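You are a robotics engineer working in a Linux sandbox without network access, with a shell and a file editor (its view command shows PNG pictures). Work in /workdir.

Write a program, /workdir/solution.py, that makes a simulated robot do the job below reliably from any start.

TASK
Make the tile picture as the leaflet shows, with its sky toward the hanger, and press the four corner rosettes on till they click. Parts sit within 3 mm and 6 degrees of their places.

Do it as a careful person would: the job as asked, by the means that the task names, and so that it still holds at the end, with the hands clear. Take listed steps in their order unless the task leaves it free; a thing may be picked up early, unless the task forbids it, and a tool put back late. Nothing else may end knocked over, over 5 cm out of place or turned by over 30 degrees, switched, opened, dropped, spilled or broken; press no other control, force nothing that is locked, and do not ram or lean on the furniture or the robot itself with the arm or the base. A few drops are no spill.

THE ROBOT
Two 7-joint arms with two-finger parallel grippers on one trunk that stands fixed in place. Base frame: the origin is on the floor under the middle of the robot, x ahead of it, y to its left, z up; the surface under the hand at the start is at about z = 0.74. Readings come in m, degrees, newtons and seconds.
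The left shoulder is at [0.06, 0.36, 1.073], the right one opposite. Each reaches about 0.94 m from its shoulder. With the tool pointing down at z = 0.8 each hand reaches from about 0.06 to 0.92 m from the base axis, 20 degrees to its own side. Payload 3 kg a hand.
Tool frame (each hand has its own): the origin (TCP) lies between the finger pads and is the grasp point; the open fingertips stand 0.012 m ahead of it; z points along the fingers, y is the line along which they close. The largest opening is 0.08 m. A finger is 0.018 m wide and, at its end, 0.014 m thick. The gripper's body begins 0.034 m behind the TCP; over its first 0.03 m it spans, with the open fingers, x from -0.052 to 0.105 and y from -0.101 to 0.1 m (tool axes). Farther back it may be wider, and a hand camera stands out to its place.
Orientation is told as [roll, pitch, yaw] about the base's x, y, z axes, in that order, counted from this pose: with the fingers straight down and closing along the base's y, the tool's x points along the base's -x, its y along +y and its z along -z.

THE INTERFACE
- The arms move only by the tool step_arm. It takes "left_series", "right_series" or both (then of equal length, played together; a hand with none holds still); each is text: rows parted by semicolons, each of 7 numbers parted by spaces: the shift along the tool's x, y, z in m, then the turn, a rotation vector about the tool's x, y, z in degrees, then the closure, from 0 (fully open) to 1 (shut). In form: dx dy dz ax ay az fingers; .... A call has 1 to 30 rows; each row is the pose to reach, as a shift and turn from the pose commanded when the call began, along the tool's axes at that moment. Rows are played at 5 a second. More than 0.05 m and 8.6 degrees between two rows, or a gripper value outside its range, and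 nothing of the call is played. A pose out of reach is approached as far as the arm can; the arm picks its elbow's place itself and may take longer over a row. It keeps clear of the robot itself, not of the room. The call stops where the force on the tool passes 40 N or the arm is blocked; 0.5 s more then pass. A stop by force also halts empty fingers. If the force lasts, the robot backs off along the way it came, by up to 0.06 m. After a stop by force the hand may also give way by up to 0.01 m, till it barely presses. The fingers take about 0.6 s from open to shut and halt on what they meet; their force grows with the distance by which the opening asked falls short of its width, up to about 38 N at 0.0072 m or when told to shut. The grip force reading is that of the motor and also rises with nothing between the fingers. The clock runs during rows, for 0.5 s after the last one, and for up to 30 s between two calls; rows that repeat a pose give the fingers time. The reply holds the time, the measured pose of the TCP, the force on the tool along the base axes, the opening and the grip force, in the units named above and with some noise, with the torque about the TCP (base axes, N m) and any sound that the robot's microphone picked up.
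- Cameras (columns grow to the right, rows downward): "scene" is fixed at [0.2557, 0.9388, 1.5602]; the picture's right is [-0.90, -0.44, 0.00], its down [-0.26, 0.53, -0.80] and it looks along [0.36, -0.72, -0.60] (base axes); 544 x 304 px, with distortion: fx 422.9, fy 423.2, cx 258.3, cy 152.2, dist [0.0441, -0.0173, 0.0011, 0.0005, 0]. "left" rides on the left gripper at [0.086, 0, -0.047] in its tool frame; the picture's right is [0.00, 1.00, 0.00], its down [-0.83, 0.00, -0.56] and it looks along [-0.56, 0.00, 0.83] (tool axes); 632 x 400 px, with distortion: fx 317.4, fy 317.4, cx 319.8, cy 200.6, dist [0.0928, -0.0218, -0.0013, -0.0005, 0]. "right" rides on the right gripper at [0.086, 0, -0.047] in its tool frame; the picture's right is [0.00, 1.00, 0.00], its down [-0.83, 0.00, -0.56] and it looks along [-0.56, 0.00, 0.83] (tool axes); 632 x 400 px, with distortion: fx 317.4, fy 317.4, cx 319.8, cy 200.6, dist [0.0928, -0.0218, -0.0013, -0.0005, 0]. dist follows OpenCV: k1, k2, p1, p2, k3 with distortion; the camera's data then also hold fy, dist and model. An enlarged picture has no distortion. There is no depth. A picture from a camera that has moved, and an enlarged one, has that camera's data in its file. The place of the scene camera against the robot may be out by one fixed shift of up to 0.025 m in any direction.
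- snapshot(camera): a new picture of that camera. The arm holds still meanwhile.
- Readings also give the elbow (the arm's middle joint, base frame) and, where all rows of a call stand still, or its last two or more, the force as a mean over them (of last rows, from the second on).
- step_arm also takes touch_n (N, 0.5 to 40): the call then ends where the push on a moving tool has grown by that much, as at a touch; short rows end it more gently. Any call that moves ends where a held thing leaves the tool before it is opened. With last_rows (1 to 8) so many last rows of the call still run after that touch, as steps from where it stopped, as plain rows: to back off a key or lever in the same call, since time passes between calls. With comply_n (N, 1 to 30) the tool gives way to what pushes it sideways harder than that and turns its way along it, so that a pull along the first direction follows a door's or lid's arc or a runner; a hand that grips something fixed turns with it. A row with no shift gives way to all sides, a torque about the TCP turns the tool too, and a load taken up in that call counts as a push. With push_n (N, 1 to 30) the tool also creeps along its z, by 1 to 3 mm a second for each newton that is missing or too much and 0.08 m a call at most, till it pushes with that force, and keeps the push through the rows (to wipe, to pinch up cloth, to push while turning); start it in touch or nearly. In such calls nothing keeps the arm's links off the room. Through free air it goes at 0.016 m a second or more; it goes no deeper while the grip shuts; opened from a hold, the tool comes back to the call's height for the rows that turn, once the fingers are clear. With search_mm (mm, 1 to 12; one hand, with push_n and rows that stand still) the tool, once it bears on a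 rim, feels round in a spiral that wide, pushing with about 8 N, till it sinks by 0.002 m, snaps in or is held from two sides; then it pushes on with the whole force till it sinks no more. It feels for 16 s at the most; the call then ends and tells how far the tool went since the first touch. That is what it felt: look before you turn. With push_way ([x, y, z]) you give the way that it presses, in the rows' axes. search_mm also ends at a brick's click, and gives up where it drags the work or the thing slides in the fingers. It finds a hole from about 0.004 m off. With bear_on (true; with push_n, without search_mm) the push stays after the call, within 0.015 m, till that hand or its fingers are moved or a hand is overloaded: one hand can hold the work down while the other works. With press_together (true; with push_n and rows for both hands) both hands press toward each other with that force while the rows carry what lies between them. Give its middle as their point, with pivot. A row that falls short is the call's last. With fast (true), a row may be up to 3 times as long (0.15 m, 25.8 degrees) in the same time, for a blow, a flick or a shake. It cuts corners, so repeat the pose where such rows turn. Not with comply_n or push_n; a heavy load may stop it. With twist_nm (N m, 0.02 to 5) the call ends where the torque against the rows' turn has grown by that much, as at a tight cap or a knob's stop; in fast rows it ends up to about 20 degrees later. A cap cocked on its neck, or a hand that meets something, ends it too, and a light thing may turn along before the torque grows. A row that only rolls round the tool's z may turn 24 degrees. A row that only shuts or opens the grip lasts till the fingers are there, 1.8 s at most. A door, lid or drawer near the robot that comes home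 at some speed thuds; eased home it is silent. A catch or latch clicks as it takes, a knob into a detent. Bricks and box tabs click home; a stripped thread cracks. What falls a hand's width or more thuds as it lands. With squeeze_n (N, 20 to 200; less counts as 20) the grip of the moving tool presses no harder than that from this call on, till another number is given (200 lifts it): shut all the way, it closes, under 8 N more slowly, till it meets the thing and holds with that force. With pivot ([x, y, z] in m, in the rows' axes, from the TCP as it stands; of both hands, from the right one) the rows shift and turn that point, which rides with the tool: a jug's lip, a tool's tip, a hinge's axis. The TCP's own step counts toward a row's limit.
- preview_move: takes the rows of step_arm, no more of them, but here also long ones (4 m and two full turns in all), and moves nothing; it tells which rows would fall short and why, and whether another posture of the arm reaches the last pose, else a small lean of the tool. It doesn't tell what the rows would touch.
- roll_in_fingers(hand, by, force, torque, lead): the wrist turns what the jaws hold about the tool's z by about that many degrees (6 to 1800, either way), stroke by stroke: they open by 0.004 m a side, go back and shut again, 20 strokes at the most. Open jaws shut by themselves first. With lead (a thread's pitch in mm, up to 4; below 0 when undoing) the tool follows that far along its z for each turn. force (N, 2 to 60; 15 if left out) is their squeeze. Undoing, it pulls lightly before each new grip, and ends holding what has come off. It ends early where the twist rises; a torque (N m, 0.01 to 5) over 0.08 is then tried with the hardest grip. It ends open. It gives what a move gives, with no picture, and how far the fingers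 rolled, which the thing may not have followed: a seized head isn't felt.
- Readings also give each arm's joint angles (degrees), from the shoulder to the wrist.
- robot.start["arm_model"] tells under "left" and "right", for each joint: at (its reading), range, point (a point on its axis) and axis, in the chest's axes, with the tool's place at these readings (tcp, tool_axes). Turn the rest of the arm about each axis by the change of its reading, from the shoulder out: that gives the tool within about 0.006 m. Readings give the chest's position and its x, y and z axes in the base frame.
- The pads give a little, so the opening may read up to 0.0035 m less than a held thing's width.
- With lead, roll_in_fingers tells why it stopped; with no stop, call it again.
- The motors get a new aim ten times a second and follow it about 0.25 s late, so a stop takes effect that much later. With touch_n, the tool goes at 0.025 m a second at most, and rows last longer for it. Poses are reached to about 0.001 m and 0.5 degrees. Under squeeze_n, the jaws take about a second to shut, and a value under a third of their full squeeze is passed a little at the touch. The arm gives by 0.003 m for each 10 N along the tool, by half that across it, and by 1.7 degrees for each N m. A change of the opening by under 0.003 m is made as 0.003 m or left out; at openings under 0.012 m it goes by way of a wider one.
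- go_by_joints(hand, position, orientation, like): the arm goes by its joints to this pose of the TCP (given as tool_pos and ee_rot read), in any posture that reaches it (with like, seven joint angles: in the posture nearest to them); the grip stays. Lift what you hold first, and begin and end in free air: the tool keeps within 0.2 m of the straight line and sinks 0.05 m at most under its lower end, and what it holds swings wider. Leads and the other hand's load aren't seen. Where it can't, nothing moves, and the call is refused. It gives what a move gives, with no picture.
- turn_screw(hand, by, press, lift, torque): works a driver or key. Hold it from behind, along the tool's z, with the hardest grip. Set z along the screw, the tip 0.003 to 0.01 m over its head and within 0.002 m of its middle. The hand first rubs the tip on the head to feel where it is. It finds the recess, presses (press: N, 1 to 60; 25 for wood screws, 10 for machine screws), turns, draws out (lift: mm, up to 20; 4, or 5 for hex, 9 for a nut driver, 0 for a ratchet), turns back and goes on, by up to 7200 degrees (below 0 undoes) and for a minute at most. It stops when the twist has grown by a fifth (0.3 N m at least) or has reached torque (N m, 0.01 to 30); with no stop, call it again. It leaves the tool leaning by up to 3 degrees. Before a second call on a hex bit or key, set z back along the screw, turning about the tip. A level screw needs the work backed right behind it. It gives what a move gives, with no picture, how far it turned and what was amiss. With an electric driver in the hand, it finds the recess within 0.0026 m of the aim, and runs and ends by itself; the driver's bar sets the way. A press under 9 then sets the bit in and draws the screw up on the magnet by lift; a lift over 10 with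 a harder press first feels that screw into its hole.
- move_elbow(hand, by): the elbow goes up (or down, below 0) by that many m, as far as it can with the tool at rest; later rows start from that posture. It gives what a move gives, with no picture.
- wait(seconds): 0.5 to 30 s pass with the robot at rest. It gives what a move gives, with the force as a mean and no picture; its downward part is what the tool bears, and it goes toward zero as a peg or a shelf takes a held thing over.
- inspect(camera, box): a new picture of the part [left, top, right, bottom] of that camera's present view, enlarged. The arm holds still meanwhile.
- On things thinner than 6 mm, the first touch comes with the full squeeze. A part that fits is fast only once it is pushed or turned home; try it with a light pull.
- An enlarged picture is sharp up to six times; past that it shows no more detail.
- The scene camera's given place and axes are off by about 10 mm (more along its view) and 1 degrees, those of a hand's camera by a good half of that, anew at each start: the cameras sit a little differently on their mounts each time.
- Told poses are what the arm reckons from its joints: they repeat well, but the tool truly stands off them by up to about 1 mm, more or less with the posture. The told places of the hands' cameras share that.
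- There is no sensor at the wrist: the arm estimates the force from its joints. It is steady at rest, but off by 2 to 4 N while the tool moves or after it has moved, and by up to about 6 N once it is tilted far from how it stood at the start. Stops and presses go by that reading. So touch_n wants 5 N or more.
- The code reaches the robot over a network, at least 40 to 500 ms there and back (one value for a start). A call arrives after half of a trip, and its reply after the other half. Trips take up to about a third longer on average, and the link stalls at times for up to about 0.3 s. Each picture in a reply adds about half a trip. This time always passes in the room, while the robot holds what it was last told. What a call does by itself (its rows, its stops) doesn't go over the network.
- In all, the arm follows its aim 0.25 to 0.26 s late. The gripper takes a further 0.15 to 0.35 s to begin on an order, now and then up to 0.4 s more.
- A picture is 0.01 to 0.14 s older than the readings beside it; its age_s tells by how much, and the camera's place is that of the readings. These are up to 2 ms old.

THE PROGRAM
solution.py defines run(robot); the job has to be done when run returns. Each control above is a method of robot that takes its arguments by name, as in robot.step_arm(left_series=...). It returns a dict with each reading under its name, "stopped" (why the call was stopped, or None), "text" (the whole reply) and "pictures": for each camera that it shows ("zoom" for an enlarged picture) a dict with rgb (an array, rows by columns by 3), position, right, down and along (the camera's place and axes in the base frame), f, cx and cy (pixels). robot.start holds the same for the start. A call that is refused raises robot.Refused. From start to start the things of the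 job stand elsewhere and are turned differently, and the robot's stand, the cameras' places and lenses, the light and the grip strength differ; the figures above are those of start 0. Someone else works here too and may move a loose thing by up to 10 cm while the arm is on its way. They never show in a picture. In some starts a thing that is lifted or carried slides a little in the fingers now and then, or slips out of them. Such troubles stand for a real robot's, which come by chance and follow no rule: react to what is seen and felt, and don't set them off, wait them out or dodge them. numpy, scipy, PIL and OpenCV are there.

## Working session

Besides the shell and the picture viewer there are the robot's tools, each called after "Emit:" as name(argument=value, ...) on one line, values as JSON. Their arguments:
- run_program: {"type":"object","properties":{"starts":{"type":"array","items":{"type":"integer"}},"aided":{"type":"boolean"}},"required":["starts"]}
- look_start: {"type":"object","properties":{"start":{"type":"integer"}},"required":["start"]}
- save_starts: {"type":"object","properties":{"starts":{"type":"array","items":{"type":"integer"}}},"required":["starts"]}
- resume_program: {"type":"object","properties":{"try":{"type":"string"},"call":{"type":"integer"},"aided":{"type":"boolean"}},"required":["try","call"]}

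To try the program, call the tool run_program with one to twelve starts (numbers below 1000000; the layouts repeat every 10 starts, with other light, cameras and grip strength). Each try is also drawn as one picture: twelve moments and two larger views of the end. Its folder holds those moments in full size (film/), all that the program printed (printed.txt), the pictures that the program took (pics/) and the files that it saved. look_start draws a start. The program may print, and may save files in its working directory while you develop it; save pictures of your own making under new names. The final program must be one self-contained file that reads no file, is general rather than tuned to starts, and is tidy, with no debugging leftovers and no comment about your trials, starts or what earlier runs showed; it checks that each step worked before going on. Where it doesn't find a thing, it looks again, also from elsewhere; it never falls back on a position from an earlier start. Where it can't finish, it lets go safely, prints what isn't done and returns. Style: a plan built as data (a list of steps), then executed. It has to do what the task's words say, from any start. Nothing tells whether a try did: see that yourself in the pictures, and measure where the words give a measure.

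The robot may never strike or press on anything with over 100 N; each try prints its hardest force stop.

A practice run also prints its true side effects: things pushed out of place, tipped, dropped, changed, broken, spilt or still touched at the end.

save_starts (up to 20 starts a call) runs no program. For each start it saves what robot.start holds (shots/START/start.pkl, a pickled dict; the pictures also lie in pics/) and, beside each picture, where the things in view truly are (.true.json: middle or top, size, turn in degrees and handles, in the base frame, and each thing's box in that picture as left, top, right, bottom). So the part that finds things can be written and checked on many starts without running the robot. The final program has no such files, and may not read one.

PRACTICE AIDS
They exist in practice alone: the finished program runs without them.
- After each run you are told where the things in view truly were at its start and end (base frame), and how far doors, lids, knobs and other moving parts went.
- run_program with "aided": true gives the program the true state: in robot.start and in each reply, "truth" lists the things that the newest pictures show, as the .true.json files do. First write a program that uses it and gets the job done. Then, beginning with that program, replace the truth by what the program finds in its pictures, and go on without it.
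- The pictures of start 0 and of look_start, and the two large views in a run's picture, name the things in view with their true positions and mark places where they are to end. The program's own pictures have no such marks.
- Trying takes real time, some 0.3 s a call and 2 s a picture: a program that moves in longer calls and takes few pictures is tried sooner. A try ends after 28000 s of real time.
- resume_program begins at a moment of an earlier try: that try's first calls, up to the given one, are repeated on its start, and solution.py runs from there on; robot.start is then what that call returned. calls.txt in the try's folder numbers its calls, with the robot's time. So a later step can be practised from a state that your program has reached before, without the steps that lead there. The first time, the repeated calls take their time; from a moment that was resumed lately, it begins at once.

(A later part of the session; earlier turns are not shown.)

```bash
cd /workdir/dev; ./build.sh; cat tail.py; cat src/10_geometry.py src/20_kit.py
```

```text
2361 ../solution.py


# ======== DEV ONLY ========
import pickle as _pk, time as _tm, traceback as _tb, sys as _sys
_log=open('log.txt','w'); _S={'n':0}
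def L(*a): _log.write(' '.join(str(x) for x in a)+'\n'); _log.flush()
def _t(T): t=to_twist(T); return np.r_[t[:3],np.degrees(t[3:])].round(2).tolist()
def _p(T): return np.r_[T[:3,3],Rotation.from_matrix(T[:3,:3]).as_euler('xyz',degrees=True)].round(1).tolist()
_TR={}
def _truth(r):
    tr=r.get('truth') or []
    if isinstance(tr,dict): tr=tr.get('things',[])
    for t in tr:
        if 'centre' not in t: continue
        c=np.array(t['centre'])*1000; old=_TR.setdefault(t['name'],[])
        if not any(norm(c-o)<2.5 for o in old):
            if _S['n']>32: L('  TRUTH',{k:v for k,v in t.items() if k not in('box','size')})
            old.append(c)
class _R:
    def __init__(s,r): s.r=r; s.start=r.start; s.Refused=r.Refused
    def __getattr__(s,n):
        f=getattr(s.r,n)
        def g(**k):
            _S['n']+=1; r=f(**k)
            if n=='step_arm':
                h='left' if 'left_series' in k else 'right'
                ex=[l for l in r['text'].split('\n') if not l.startswith(('t:','left_','right_','chest','left joints','right joints'))]
                L('   #%d'%_S['n'],r['t'],h[0],k[h+'_series'].count(';')+1,{a:b for a,b in k.items() if 'series' not in a} or '',[round(v*1000,1) for v in r[h+'_tool_pos']],r[h+'_ee_rot'],'F',r[h+'_wrist_force'],'gap',round(r[h+'_finger_gap']*1000,1),'J',[int(x) for x in r[h+'_joint angles']],ex or '')
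            elif n!='snapshot': L('   #%d'%_S['n'],n,k,r['text'][:60],[r[x+'_joint angles'] for x in ('left','right')])
            else:
                j=_S['job']; L('   #%d'%_S['n'],n,k); _truth(r)
                _pk.dump(dict(truth=r.get('truth'),note=_S.get('note'),sides=j.world.table_sides,leaflet=[(t.pose,t.shape.solids) for t in j.world.leaflet],clicked=j.clicked,start={**s.start,'truth':0,'pictures':{k:{a:b for a,b in p.items() if a!='rgb'} for k,p in s.start['pictures'].items()}},table=j.world.table,board=j.world.board and j.world.board.pose,seated={a:(t.shape.name,t.pose) for a,t in j.world.seated.items()},loose=[(t.shape.name,t.pose) for t in j.world.loose],
                    hands={h.side:dict(err=h.mount_error,mount=h.told_mount,gap=h.gap,held=h.held and h.held.shape.name,hold=h.hold,width=h.width) for h in j.hands}),open('s%03d.pkl'%_S['n'],'wb'))
            return r
        return g
def _wrap(c,n,post=None,pre=None):
    f=getattr(c,n)
    def g(*a,**k):
        t0=_tm.process_time()
        if pre: L('>',n,pre(*a,**k))
        try: r=f(*a,**k)
        except Trouble as e:
            if not getattr(e,'seen',0): L('!! TROUBLE',n,e); e.seen=1
            raise
        if post: L('<',n,post(r,*a,**k),'%.1fs'%(_tm.process_time()-t0))
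        return r
    setattr(c,n,g)
_settle=settle
def settle(*a,**k): _S['last']=r=_settle(*a,**k); return r
def _stock(r,j,*a): return r,round(float(j.world.table),2),[(h.side,_t(h.mount_error)) for h in j.hands],'missing',[s.name for s in j.missing_shapes()],[(t.shape.name,_p(t.pose)) for t in j.world.things+j.world.leaflet]
_wrap(Job,'take_stock',_stock)
def _conf(r,w,g,*a,**k): return g[0].shape.name,bool(r),np.round(_S['last'],2).tolist(),_p(g[0].pose)
_cf=World.confirm
def _cf2(w,g,v,*a,**k):
    r=_cf(w,g,v,*a,**k)
    if not r or not _S.get('stock') or g[0].shape is BOARD: L('< confirm',*_conf(r,w,g))
    return r
World.confirm=_cf2
_ts=Job.take_stock
def _ts2(j,v):
    _S['stock']=1
    try: return _ts(j,v)
    finally: _S['stock']=0
Job.take_stock=_ts2
_wrap(Job,'measure_hold',lambda r,j,h,v:(bool(r),_t(h.hold@inv(_S['hold0'])),round(float(edge_support([h.held],[_nor(v)],[])[0]),2)))
def _nor(v):
    import copy; w=copy.copy(v); w.riders=v.riders[:1]; return w
def _took(r,j,t,c):
    for h in j.hands:
        if h.held: _S['hold0']=h.hold; _S['fresh']=1; return t.shape.name,h.side,_p(inv(h.hold)@DOWN),h.width,'tool',_p(h.pose@DOWN)
    return r
_wrap(Job,'take',_took,lambda j,t,c:t.shape.name)
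def _sit(r,j,s,v):
    p=j.world.seated[s.name]; a,b,c=off_place(j.world.board,s,p)
    return s.name,bool(r),round(float(edge_support([p],[v],j.world.things)[0]),2),a.round(2).tolist(),round(float(b),1),round(float(c),1)
_wrap(Job,'sits',_sit)
_wrap(Job,'advance',None,lambda j,s:'======== '+s.name)
_wrap(Job,'move_part',None,lambda j,p,*a,**k:(p.shape.name,_p(p.pose)))
_wrap(Job,'set_down',None,lambda j,h,*a:h.side)
_wrap(Detour,'goal',lambda r,d,h:(_p(r),'tilt %.0f'%tilt(r),'tool',_p(r@inv(h.hold)@DOWN)))
_wrap(Job,'search',lambda r,j,s,*a:[(_p(t.pose),'tilt %.0f'%tilt(t.pose)) for t in j.world.loose[-1:] if t.shape is s],lambda j,s,v,h=None:(s.name,h and _p(h.pose)))
_wrap(World,'fit_fallen',lambda r,*a:[(round(float(m),2),t.middle.round().tolist(),round(float(tilt(t.pose)))) for m,t in r[:4]])
_wrap(Job,'look_round',None,lambda j,p:p.round().tolist())
_wrap(Job,'push_home',lambda r,j,s,t:r,lambda j,s,t:(s.name,[np.round(x,1).tolist() for x in off_place(j.world.board,s,t)]))
_wrap(Job,'press_again',None,lambda j,s:s.name)
import os as _os
_START=int(_os.getcwd().split('start')[-1]) if 'start' in _os.getcwd() else -1
_wrap(Job,'seat',None,lambda j,h,s:h.side)
def _drop(h,poses,k):
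    """dev: open the fingers at row k while moving"""
    if k>16: h.play(poses[:k-12]); poses=poses[k-12:]; k=12
    part=poses[:k+3]; part+= [part[-1]]*(k+3-len(part))
    rows=[np.r_[t[:3]/1000,np.degrees(t[3:]),1.0 if i<k-1 else 1-(h.width+14)/80] for i,t in enumerate(to_twist(inv(h.aim)@p) for p in part)]
    h.read(h.robot.step_arm(**{h.side+'_series':';'.join(' '.join('%.5f'%v for v in r) for r in rows)})); h.aim=h.pose
    L('DROP',h.held.shape.name,'row',k,'of',len(poses),_p(h.pose)); h.gap=0.0; h.closure=1-(h.width+14)/80
_RNG=np.random.default_rng(_START%100000); _S['p']=0.0; _S['drops']=0
_play=Hand.play
def _play2(h,poses,**o):
    if h.held and not o and _S.get('fresh') and len(poses)>5:
        _S['fresh']=0; sh=h.held.shape; p=_S['p'](sh) if callable(_S['p']) else _S['p']
        if _RNG.random()<p and _S['drops']<_S.get('most',4):
            n=len(poses); k=int(_RNG.integers(3,n+1)) if _RNG.random()<_S.get('early',0.5) else int(_RNG.integers(max(3,n-6),n+1))
            _S['drops']+=1; _drop(h,poses,k); h.check_grip()
    return _play(h,poses,**o)
Hand.play=_play2
_init=Job.__init__
def _i(s,*a): _init(s,*a); _S['job']=s
Job.__init__=_i
_run=run
def run(robot):
    t0=_tm.time()
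    try: _run(_R(robot))
    except Exception: L(_tb.format_exc()); print(_tb.format_exc()[-600:])
    print('real %.0f s, cpu %.0f s'%(_tm.time()-t0,_tm.process_time()),'left:',[s.name for s in _S['job'].steps_left])
"""Assemble the framed tile picture in the leaflet's order and click the four rosettes on.

Lengths are in mm and angles in degrees; a pose is a 4x4 matrix in the base frame. A twist is a
shift (mm) and a rotation vector (radians) along the axes of the pose that it is applied to.
"""
import itertools
from collections import Counter, namedtuple
from functools import cache, cached_property

import cv2
import numpy as np
from scipy.spatial import ConvexHull
from scipy.spatial.transform import Rotation

inv = np.linalg.inv
norm = np.linalg.norm


class Trouble(Exception):
    """An attempt went wrong in a way that a new look and a new attempt may mend."""


# ---------------------------------------------------------------- poses

def frame(x=0.0, y=0.0, z=0.0, roll=0.0, pitch=0.0, yaw=0.0):
    pose = np.eye(4)
    pose[:3, :3] = Rotation.from_euler("xyz", [roll, pitch, yaw], degrees=True).as_matrix()
    pose[:3, 3] = x, y, z
    return pose


def apply(pose, points):
    return np.asarray(points) @ pose[:3, :3].T + pose[:3, 3]


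def from_twist(twist):
    twist = np.asarray(twist, float)
    pose = np.tile(np.eye(4), twist.shape[:-1] + (1, 1))
    pose[..., :3, :3] = Rotation.from_rotvec(twist[..., 3:]).as_matrix()
    pose[..., :3, 3] = twist[..., :3]
    return pose


def to_twist(pose):
    return np.r_[pose[:3, 3], Rotation.from_matrix(pose[:3, :3]).as_rotvec()]


def adjoint(pose):
    """Maps a twist along the axes of pose to one about the base's origin."""
    turn = pose[:3, :3]
    return np.block([[turn, np.cross(pose[:3, 3], turn.T).T], [np.zeros((3, 3)), turn]])


def spread(x, y, z, roll, pitch, yaw):
    """Standard deviations or ranges of a twist, given in mm and degrees."""
    return np.maximum(np.r_[x, y, z, np.radians([roll, pitch, yaw])], 1e-6)


def wrap(angle, period=360.0):
    return (angle + period / 2) % period - period / 2


def heading(pose):
    return np.degrees(np.arctan2(pose[1, 0], pose[0, 0]))


def tilt(pose):
    return np.degrees(np.arccos(np.clip(pose[2, 2], -1, 1)))


def distance(a, b):
    return norm(a[:2, 3] - b[:2, 3])


def close_to(a, b, shift, turn):
    twist = to_twist(inv(a) @ b)
    return norm(twist[:3]) < shift and np.degrees(norm(twist[3:])) < turn


def grid(*axes):
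    return np.stack(np.meshgrid(*axes, indexing="ij"), -1).reshape(-1, len(axes))


def span(low, high, step):
    return np.linspace(low, high, int(np.ceil((high - low) / step)) + 1)


# ---------------------------------------------------------------- the kit

COLOURS = {
    "table": (85, 140, 140), "wood": (180, 150, 89), "brown": (106, 69, 46),
    "gold": (138, 110, 34), "olive": (78, 80, 22), "card": (130, 134, 116), "zenith": (94, 158, 196),
    "sky": (125, 179, 202), "haze": (157, 196, 206), "sun": (218, 208, 70),
    "leaf": (58, 133, 64), "bark": (118, 84, 52), "white": (206, 213, 202),
    "sea": (56, 150, 150), "sand": (207, 198, 130), "red": (180, 60, 47),
}
COLOUR_INDEX = {name: i for i, name in enumerate([*COLOURS, "other"])}
BEVEL = 0.1    # the rounded edges of a box show this far inside it


def oval(x, y, rx, ry, start=0, end=360):
    angle = np.radians(span(start, end, 15))[:-1 if end - start == 360 else None]
    return np.c_[x + rx * np.cos(angle), y + ry * np.sin(angle)]


def oblong(x0, y0, x1, y1):
    return np.array([(x0, y0), (x1, y0), (x1, y1), (x0, y1)], float)


def prism(outline, z0, z1):
    return np.array([(x, y, z) for z in (z0, z1) for x, y in outline])


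# A way to lie on the table. moves: how often the part must be taken to get it upright from there.
# catch: let go this many degrees off, it still settles so.
Rest = namedtuple("Rest", "roll pitch spin moves catch")


@cache
def rest_turn(rest):
    return frame(roll=rest.roll, pitch=rest.pitch) @ frame(yaw=rest.spin)


class Shape:
    """Convex solids, the edges that show in a picture, and coloured points on the surface."""

    def __init__(self, name, height, symmetry=360, rests=(Rest(0, 0, 0, 0, 10),)):
        self.name, self.height, self.symmetry, self.rests = name, height, symmetry, rests
        self.solids, self.planes, self.posts, self.holes = [], [], [], []
        self.edges = np.zeros((0, 6))   # point, direction
        self.skin = np.zeros((0, 7))    # point, normal, colour index

    def solid(self, corners):
        self.solids.append(np.asarray(corners, float))
        self.planes.append(np.unique(ConvexHull(corners).equations.round(6), axis=0))

    def line(self, a, b):
        a, b = np.array(a, float), np.array(b, float)
        count = int(np.clip(norm(b - a) / 2, 1, 36))
        along = (np.arange(count)[:, None] + 0.5) / count
        direction = np.tile((b - a) / norm(b - a), (count, 1))
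        self.edges = np.vstack([self.edges, np.c_[a + along * (b - a), direction]])

    def loop(self, outline, z):
        for a, b in zip(outline, np.roll(outline, -1, axis=0)):
            self.line((*a, z), (*b, z))

    def paint(self, points, normal, colour):
        index = [COLOUR_INDEX[c] for c in np.broadcast_to(colour, len(points))]
        normals = np.broadcast_to(normal, (len(points), 3))
        self.skin = np.vstack([self.skin, np.c_[points, normals, index]])

    def box(self, low, high, colour, step, top=True, undercut=0.45):
        low, high = np.array(low, float), np.array(high, float)
        self.solid(grid(*zip(low, high)))
        corners = grid(*zip(low + BEVEL + (0, 0, undercut), high - BEVEL))
        for a, b in itertools.combinations(corners, 2):
            if np.count_nonzero(a != b) == 1:
                self.line(a, b)
        cells = np.maximum(1, np.round((high - low) / step))
        middles = [l + (np.arange(n) + 0.5) * (h - l) / n for l, h, n in zip(low, high, cells)]
        for axis, side in itertools.product(range(3), (-1, 1)):
            if top or (axis, side) != (2, 1):
                face = list(middles)
                face[axis] = [(high if side > 0 else low)[axis]]
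                self.paint(grid(*face), side * np.eye(3)[axis], colour)

    def post(self, x, y, radius, z0, z1):
        self.solid(prism(oval(x, y, radius, radius)[::2], z0, z1))
        self.posts.append((x, y, radius, z0, z1))

    @cached_property
    def corners(self):
        return np.vstack(self.solids)

    @cached_property
    def radius(self):
        return norm(self.corners[:, :2], axis=1).max()

    @cached_property
    def middle(self):
        return np.array([0, 0, self.height / 2])

    def resting(self, turn):
        """The pose in which the shape, turned so, stands on z = 0 with its middle over the origin."""
        return frame(*-apply(turn, self.middle)[:2], -apply(turn, self.corners)[:, 2].min()) @ turn

    def halo(self, turn):
        """Skin points just outside the body, turned so, where none of its colours should show."""
        body = np.vstack(self.solids[:2]) @ turn.T
        outline, up, found = body[ConvexHull(body[:, :2]).vertices] * (1, 1, 0), np.eye(3)[2], []
        for a, b in zip(outline, np.roll(outline, -1, axis=0)):
            out, count = np.cross(b - a, up) / norm(b - a), min(round(norm(b - a) / 3.5), 6)
            for point in (a + (i + 0.5) / count * (b - a) + 3 * out for i in range(count)):
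                found += [(point + body[:, 2].min() * up, 0.7 * (up + out)),
                          (point + body[:, 2].max() * up, 0.7 * (up - out))]
        return np.c_[(np.array(found) @ turn).reshape(-1, 6), np.full(len(found), COLOUR_INDEX["other"])]

    def edges_from(self, eye):
        """The fixed edges and the flanks of the round posts as they show from eye."""
        found = [self.edges]
        for x, y, radius, z0, z1 in self.posts:
            across = np.array([y - eye[1], eye[0] - x])
            across *= radius / max(norm(across), 1e-6)
            found.append([(x + side * across[0], y + side * across[1], z, 0, 0, 1)
                          for side in (-1, 1) for z in span(z0 + 1, z1 - 1, 1.5)])
        return np.vstack(found)


TILE, TILE_HEIGHT = 24.0, 10.0            # half side, thickness
RECESS, RIM, FLOOR = (73.15, 48.9), 12.7, 10.7
RAIL, RAIL_HEIGHT, LIP = 10.0, 18.1, 3.1  # half width, height, overhang of the gold lip
RAIL_LINE = (RECESS[0] + RAIL, RECESS[1] + RAIL)
DOWEL = (43.9, 29.35)                     # from the middle of a long and of a short side
PEG_RADIUS, HOLE, DOWEL_HEIGHT, PIN_HEIGHT = 3.0, 3.6, 7.7, 10.0
FOOT, FOOT_HEIGHT, HEAD, HEAD_TOP, KNOB_TOP = 9.4, 18.7, 14.0, 27.6, 31.7

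SKY = [("haze", oblong(-24, -24, 24, 24)), ("sky", oblong(-24, -8, 24, 24)),
       ("zenith", oblong(-24, 8, 24, 24))]
SEA = [("haze", oblong(-24, -24, 24, 24)), ("sea", oblong(-24, -24, 24, 21))]
ART = {
    "sun": SKY + [("sun", oval(-0.2, -1.4, 18.9, 18.9))],
    "palm": SKY + [
        ("leaf", [(-24, -17.9), (-21, -10.1), (-15.2, -3.4), (-24, -3), (-20, 2.1), (-13.1, 5.1),
                  (-17.6, 10.4), (-11, 11.6), (-5.9, 10.9), (-4.9, 14.2), (-2.2, 16.4), (1.8, 14),
                  (3.2, 10.4), (7.6, 12.4), (15.9, 11.9), (11, 5.4), (17.8, 3.3), (24, -2.8),
                  (14.8, -3.4), (20.4, -9.8), (24, -17.8), (14.2, -13.2), (4.4, -5.7), (-4.1, -4.9),
                  (-13.6, -12.7)]),
        ("bark", [(-2.4, -24), (3.7, -24), (1.7, -0.8), (-2.4, -1.5)]),
        ("bark", oval(-2.6, -5.1, 3.4, 3.4)), ("bark", oval(3.8, -7, 3.3, 3.3))],
    "cloud": SKY + [("white", oval(-7.6, 7.2, 9.1, 5.4)), ("white", oval(0.8, 9.6, 8.9, 7.9)),
                    ("white", oval(10.1, 6.7, 8.2, 5))],
    "boat": SEA + [("sand", [(14.9, -24), (24, -24), (24, -4.1)]),
                   ("white", [(-2.7, 17.7), (9.2, -2.6), (-2.5, -2.6)]),
                   ("white", [(-3.8, 12.9), (-3.9, -2.6), (-12.2, -2.6)]),
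                   ("bark", [(-14.4, -3.8), (10.8, -3.8), (6, -9.6), (-9.6, -9.6)])],
    "trunk": SEA + [("sand", [(-24, -24), (24, -24), (24, 15.9), (-11.9, 12.4), (-22, 0.7),
                              (-24, -3.8)]),
                    ("bark", [(-7.3, -17.4), (2.8, -17.4), (4.2, 14.1), (3.6, 24), (-2.2, 24),
                              (-2.5, 13)]),
                    ("bark", oval(-13.5, -15.9, 3.1, 3.1)), ("bark", oval(11.8, -13, 3.1, 3.1))],
    "hut": SEA + [("sand", [(-24, -24), (24, -24), (24, 14.5), (-19, 16.4), (-24, 16.1)]),
                  ("red", [(-17, -18.2), (17, -18.2), (17, 5.7), (20.8, 5.7), (0, 21), (-20.8, 5.7),
                           (-17, 5.7)]),
                  ("white", oblong(-4.9, -18.2, 4.9, -0.8))],
}


def art_colours(layers, points):
    names = np.full(len(points), "card", dtype=object)
    for colour, outline in layers:
        contour = np.asarray(outline, np.float32)
        names[[cv2.pointPolygonTest(contour, (x, y), False) >= 0 for x, y in points]] = colour
    return names


def tile_shape(name):
    shape, layers = Shape(name + " tile", TILE_HEIGHT), ART[name]
    for colour, outline in layers:
        if colour not in ("haze", "sky", "zenith"):
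            shape.loop(np.asarray(outline, float), TILE_HEIGHT)
    points, across = shape.edges[:, :2], np.cross(shape.edges[:, 3:], (0, 0, 0.5))[:, :2]
    shows = art_colours(layers, points + across) != art_colours(layers, points - across)
    shape.edges = shape.edges[shows & (abs(points).max(axis=1) < TILE - 1.5)]
    shape.box((-TILE, -TILE, 0), (TILE, TILE, TILE_HEIGHT), "card", 10, top=False)
    points = grid(span(-21.5, 21.5, 4.3), span(-21.5, 21.5, 4.3), [TILE_HEIGHT])
    shape.paint(points, (0, 0, 1), art_colours(layers, points[:, :2]))
    return shape


def rail_shape(name, half_length, half_lip, dowel):
    """The gold lip is on the side of -y. Rolled over, it is set right by way of standing on end."""
    shape = Shape(name, RAIL_HEIGHT, rests=[
        Rest(0, 0, 0, 0, 8), Rest(0, 90, 0, 1, 0), Rest(0, -90, 0, 1, 0),
        *(Rest(roll, 0, 0, 2, 8) for roll in (-90, 71, 90, 180))])
    shape.box((-half_length, -RAIL, 0), (half_length, RAIL, RAIL_HEIGHT), "brown", 8)
    shape.box((-half_lip, -RAIL - LIP, 9), (half_lip, -RAIL, 16), "gold", 8, undercut=0)
    shape.edges = shape.edges[~np.isclose(shape.edges[:, 1], -RAIL - BEVEL)]
    behind_lip = (shape.skin[:, 1] == -RAIL) & (abs(shape.skin[:, 2] - 12) < 4)
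    shape.skin = shape.skin[~behind_lip]
    shape.holes = [-dowel, dowel]
    for x in shape.holes:
        shape.loop(oval(x, 0, HOLE, HOLE)[::2], 0)
    return shape


def rosette_shape():
    on_side = [Rest(75, 0, spin, 1, 34) for spin in range(0, 360, 90)]
    on_rim = [Rest(161, 0, spin, 2, 8) for spin in range(0, 360, 45)]
    shape = Shape("rosette", HEAD_TOP, 90, [Rest(0, 0, 0, 0, 12), *on_side, *on_rim, Rest(180, 0, 0, 2, 0)])
    shape.box((-FOOT, -FOOT, 0.2), (FOOT, FOOT, FOOT_HEIGHT), "brown", 7, top=False)
    shape.edges = shape.edges[shape.edges[:, 2] < FOOT_HEIGHT - 0.3]
    shape.post(0, 0, HEAD + 0.5, FOOT_HEIGHT, HEAD_TOP)
    shape.solid(prism(oval(0, 0, 3, 3)[::3], HEAD_TOP, KNOB_TOP))
    angle = np.radians(np.arange(0, 360, 7.5))
    lobes = np.c_[np.cos(angle), np.sin(angle)] * (HEAD + 0.38 + 0.47 * np.cos(12 * angle))[:, None]
    shape.loop(lobes, FOOT_HEIGHT)
    shape.loop(lobes, HEAD_TOP)
    shape.loop(oval(0, 0, 3, 3)[::3], KNOB_TOP)
    shape.loop(oval(0, 0, HOLE, HOLE)[::2], 0.2)
    for radius in (4, 8, 12):
        ring = oval(0, 0, radius, radius)[::12 // radius + 1]
        shape.paint(np.c_[ring, np.full(len(ring), HEAD_TOP)], (0, 0, 1), "gold")
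    ring = np.c_[oval(0, 0, 1, 1)[::2], np.zeros(12)]
    shape.paint(HEAD * ring + (0, 0, 23), ring, "gold")
    shape.paint((HEAD - 1) * ring + (0, 0, FOOT_HEIGHT), (0, 0, -1), "gold")
    return shape


def board_shape():
    """The origin is the middle of the underside, and the hanger is on the side of +y."""
    shape = Shape("board", RIM)
    x, y = RAIL_LINE[0] + RAIL, RAIL_LINE[1] + RAIL
    shape.box((-x, -y, 0), (x, y, RIM), "wood", 14, undercut=0.9)
    shape.loop(oblong(-RECESS[0] - 0.2, -RECESS[1] - 0.2, RECESS[0] + 0.2, RECESS[1] + 0.2), RIM - 0.2)
    pegs = [((DOWEL[0], RAIL_LINE[1]), DOWEL_HEIGHT), ((RAIL_LINE[0], DOWEL[1]), DOWEL_HEIGHT),
            (RAIL_LINE, PIN_HEIGHT)]
    for (place, height), sign in itertools.product(pegs, grid((-1, 1), (-1, 1))):
        shape.post(*(sign * place), PEG_RADIUS, RIM, RIM + height)
        shape.loop(oval(*(sign * place), PEG_RADIUS, PEG_RADIUS)[::3], RIM)
    shape.solid(prism(oval(0, y + 11.3, 11, 11)[::3], 0, 3))
    shape.loop(oval(0, y + 11.3, 11.1, 11.1)[::2], 3)
    ring = oval(0, y + 11.3, 8, 8)[::2]
    shape.paint(np.c_[ring, np.full(len(ring), 3)], (0, 0, 1), "gold")
    return shape


BOARD, ROSETTE = board_shape(), rosette_shape()
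TILES = {name: tile_shape(name) for name in ART}
LONG_RAIL = rail_shape("long rail", 72.5, 72.3, DOWEL[0])
SHORT_RAIL = rail_shape("short rail", 48.2, 44.4, DOWEL[1])


def is_tile(shape):
    return shape in TILES.values()


def is_rail(shape):
    return shape in (LONG_RAIL, SHORT_RAIL)


class Thing:
    def __init__(self, shape, pose):
        self.shape, self.pose = shape, pose

    def points(self):
        return apply(self.pose, self.shape.corners)

    @property
    def middle(self):
        return apply(self.pose, self.shape.middle)

    def nearest_rest(self):
        return max(self.shape.rests, key=lambda rest: rest_turn(rest)[2, :3] @ self.pose[2, :3])

    def turned(self, turn):
        """A twin that is turned about its middle, along its own axes."""
        pivot = frame(*self.shape.middle)
        return Thing(self.shape, self.pose @ pivot @ turn @ inv(pivot))

    def levelled(self, rest):
        """A twin that is turned into this rest by the shortest way."""
        up, own = rest_turn(rest)[2, :3], self.pose[2, :3]
        axis = np.cross(up, own)
        angle = np.arctan2(norm(axis), up @ own)
        return self.turned(from_twist(np.r_[0, 0, 0, axis * angle / (norm(axis) + 1e-9)]))


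def shift_group(group, pose):
    """Put the first thing at pose; the others keep their places on it."""
    change = pose @ inv(group[0].pose)
    for thing in group:
        thing.pose = change @ thing.pose
```

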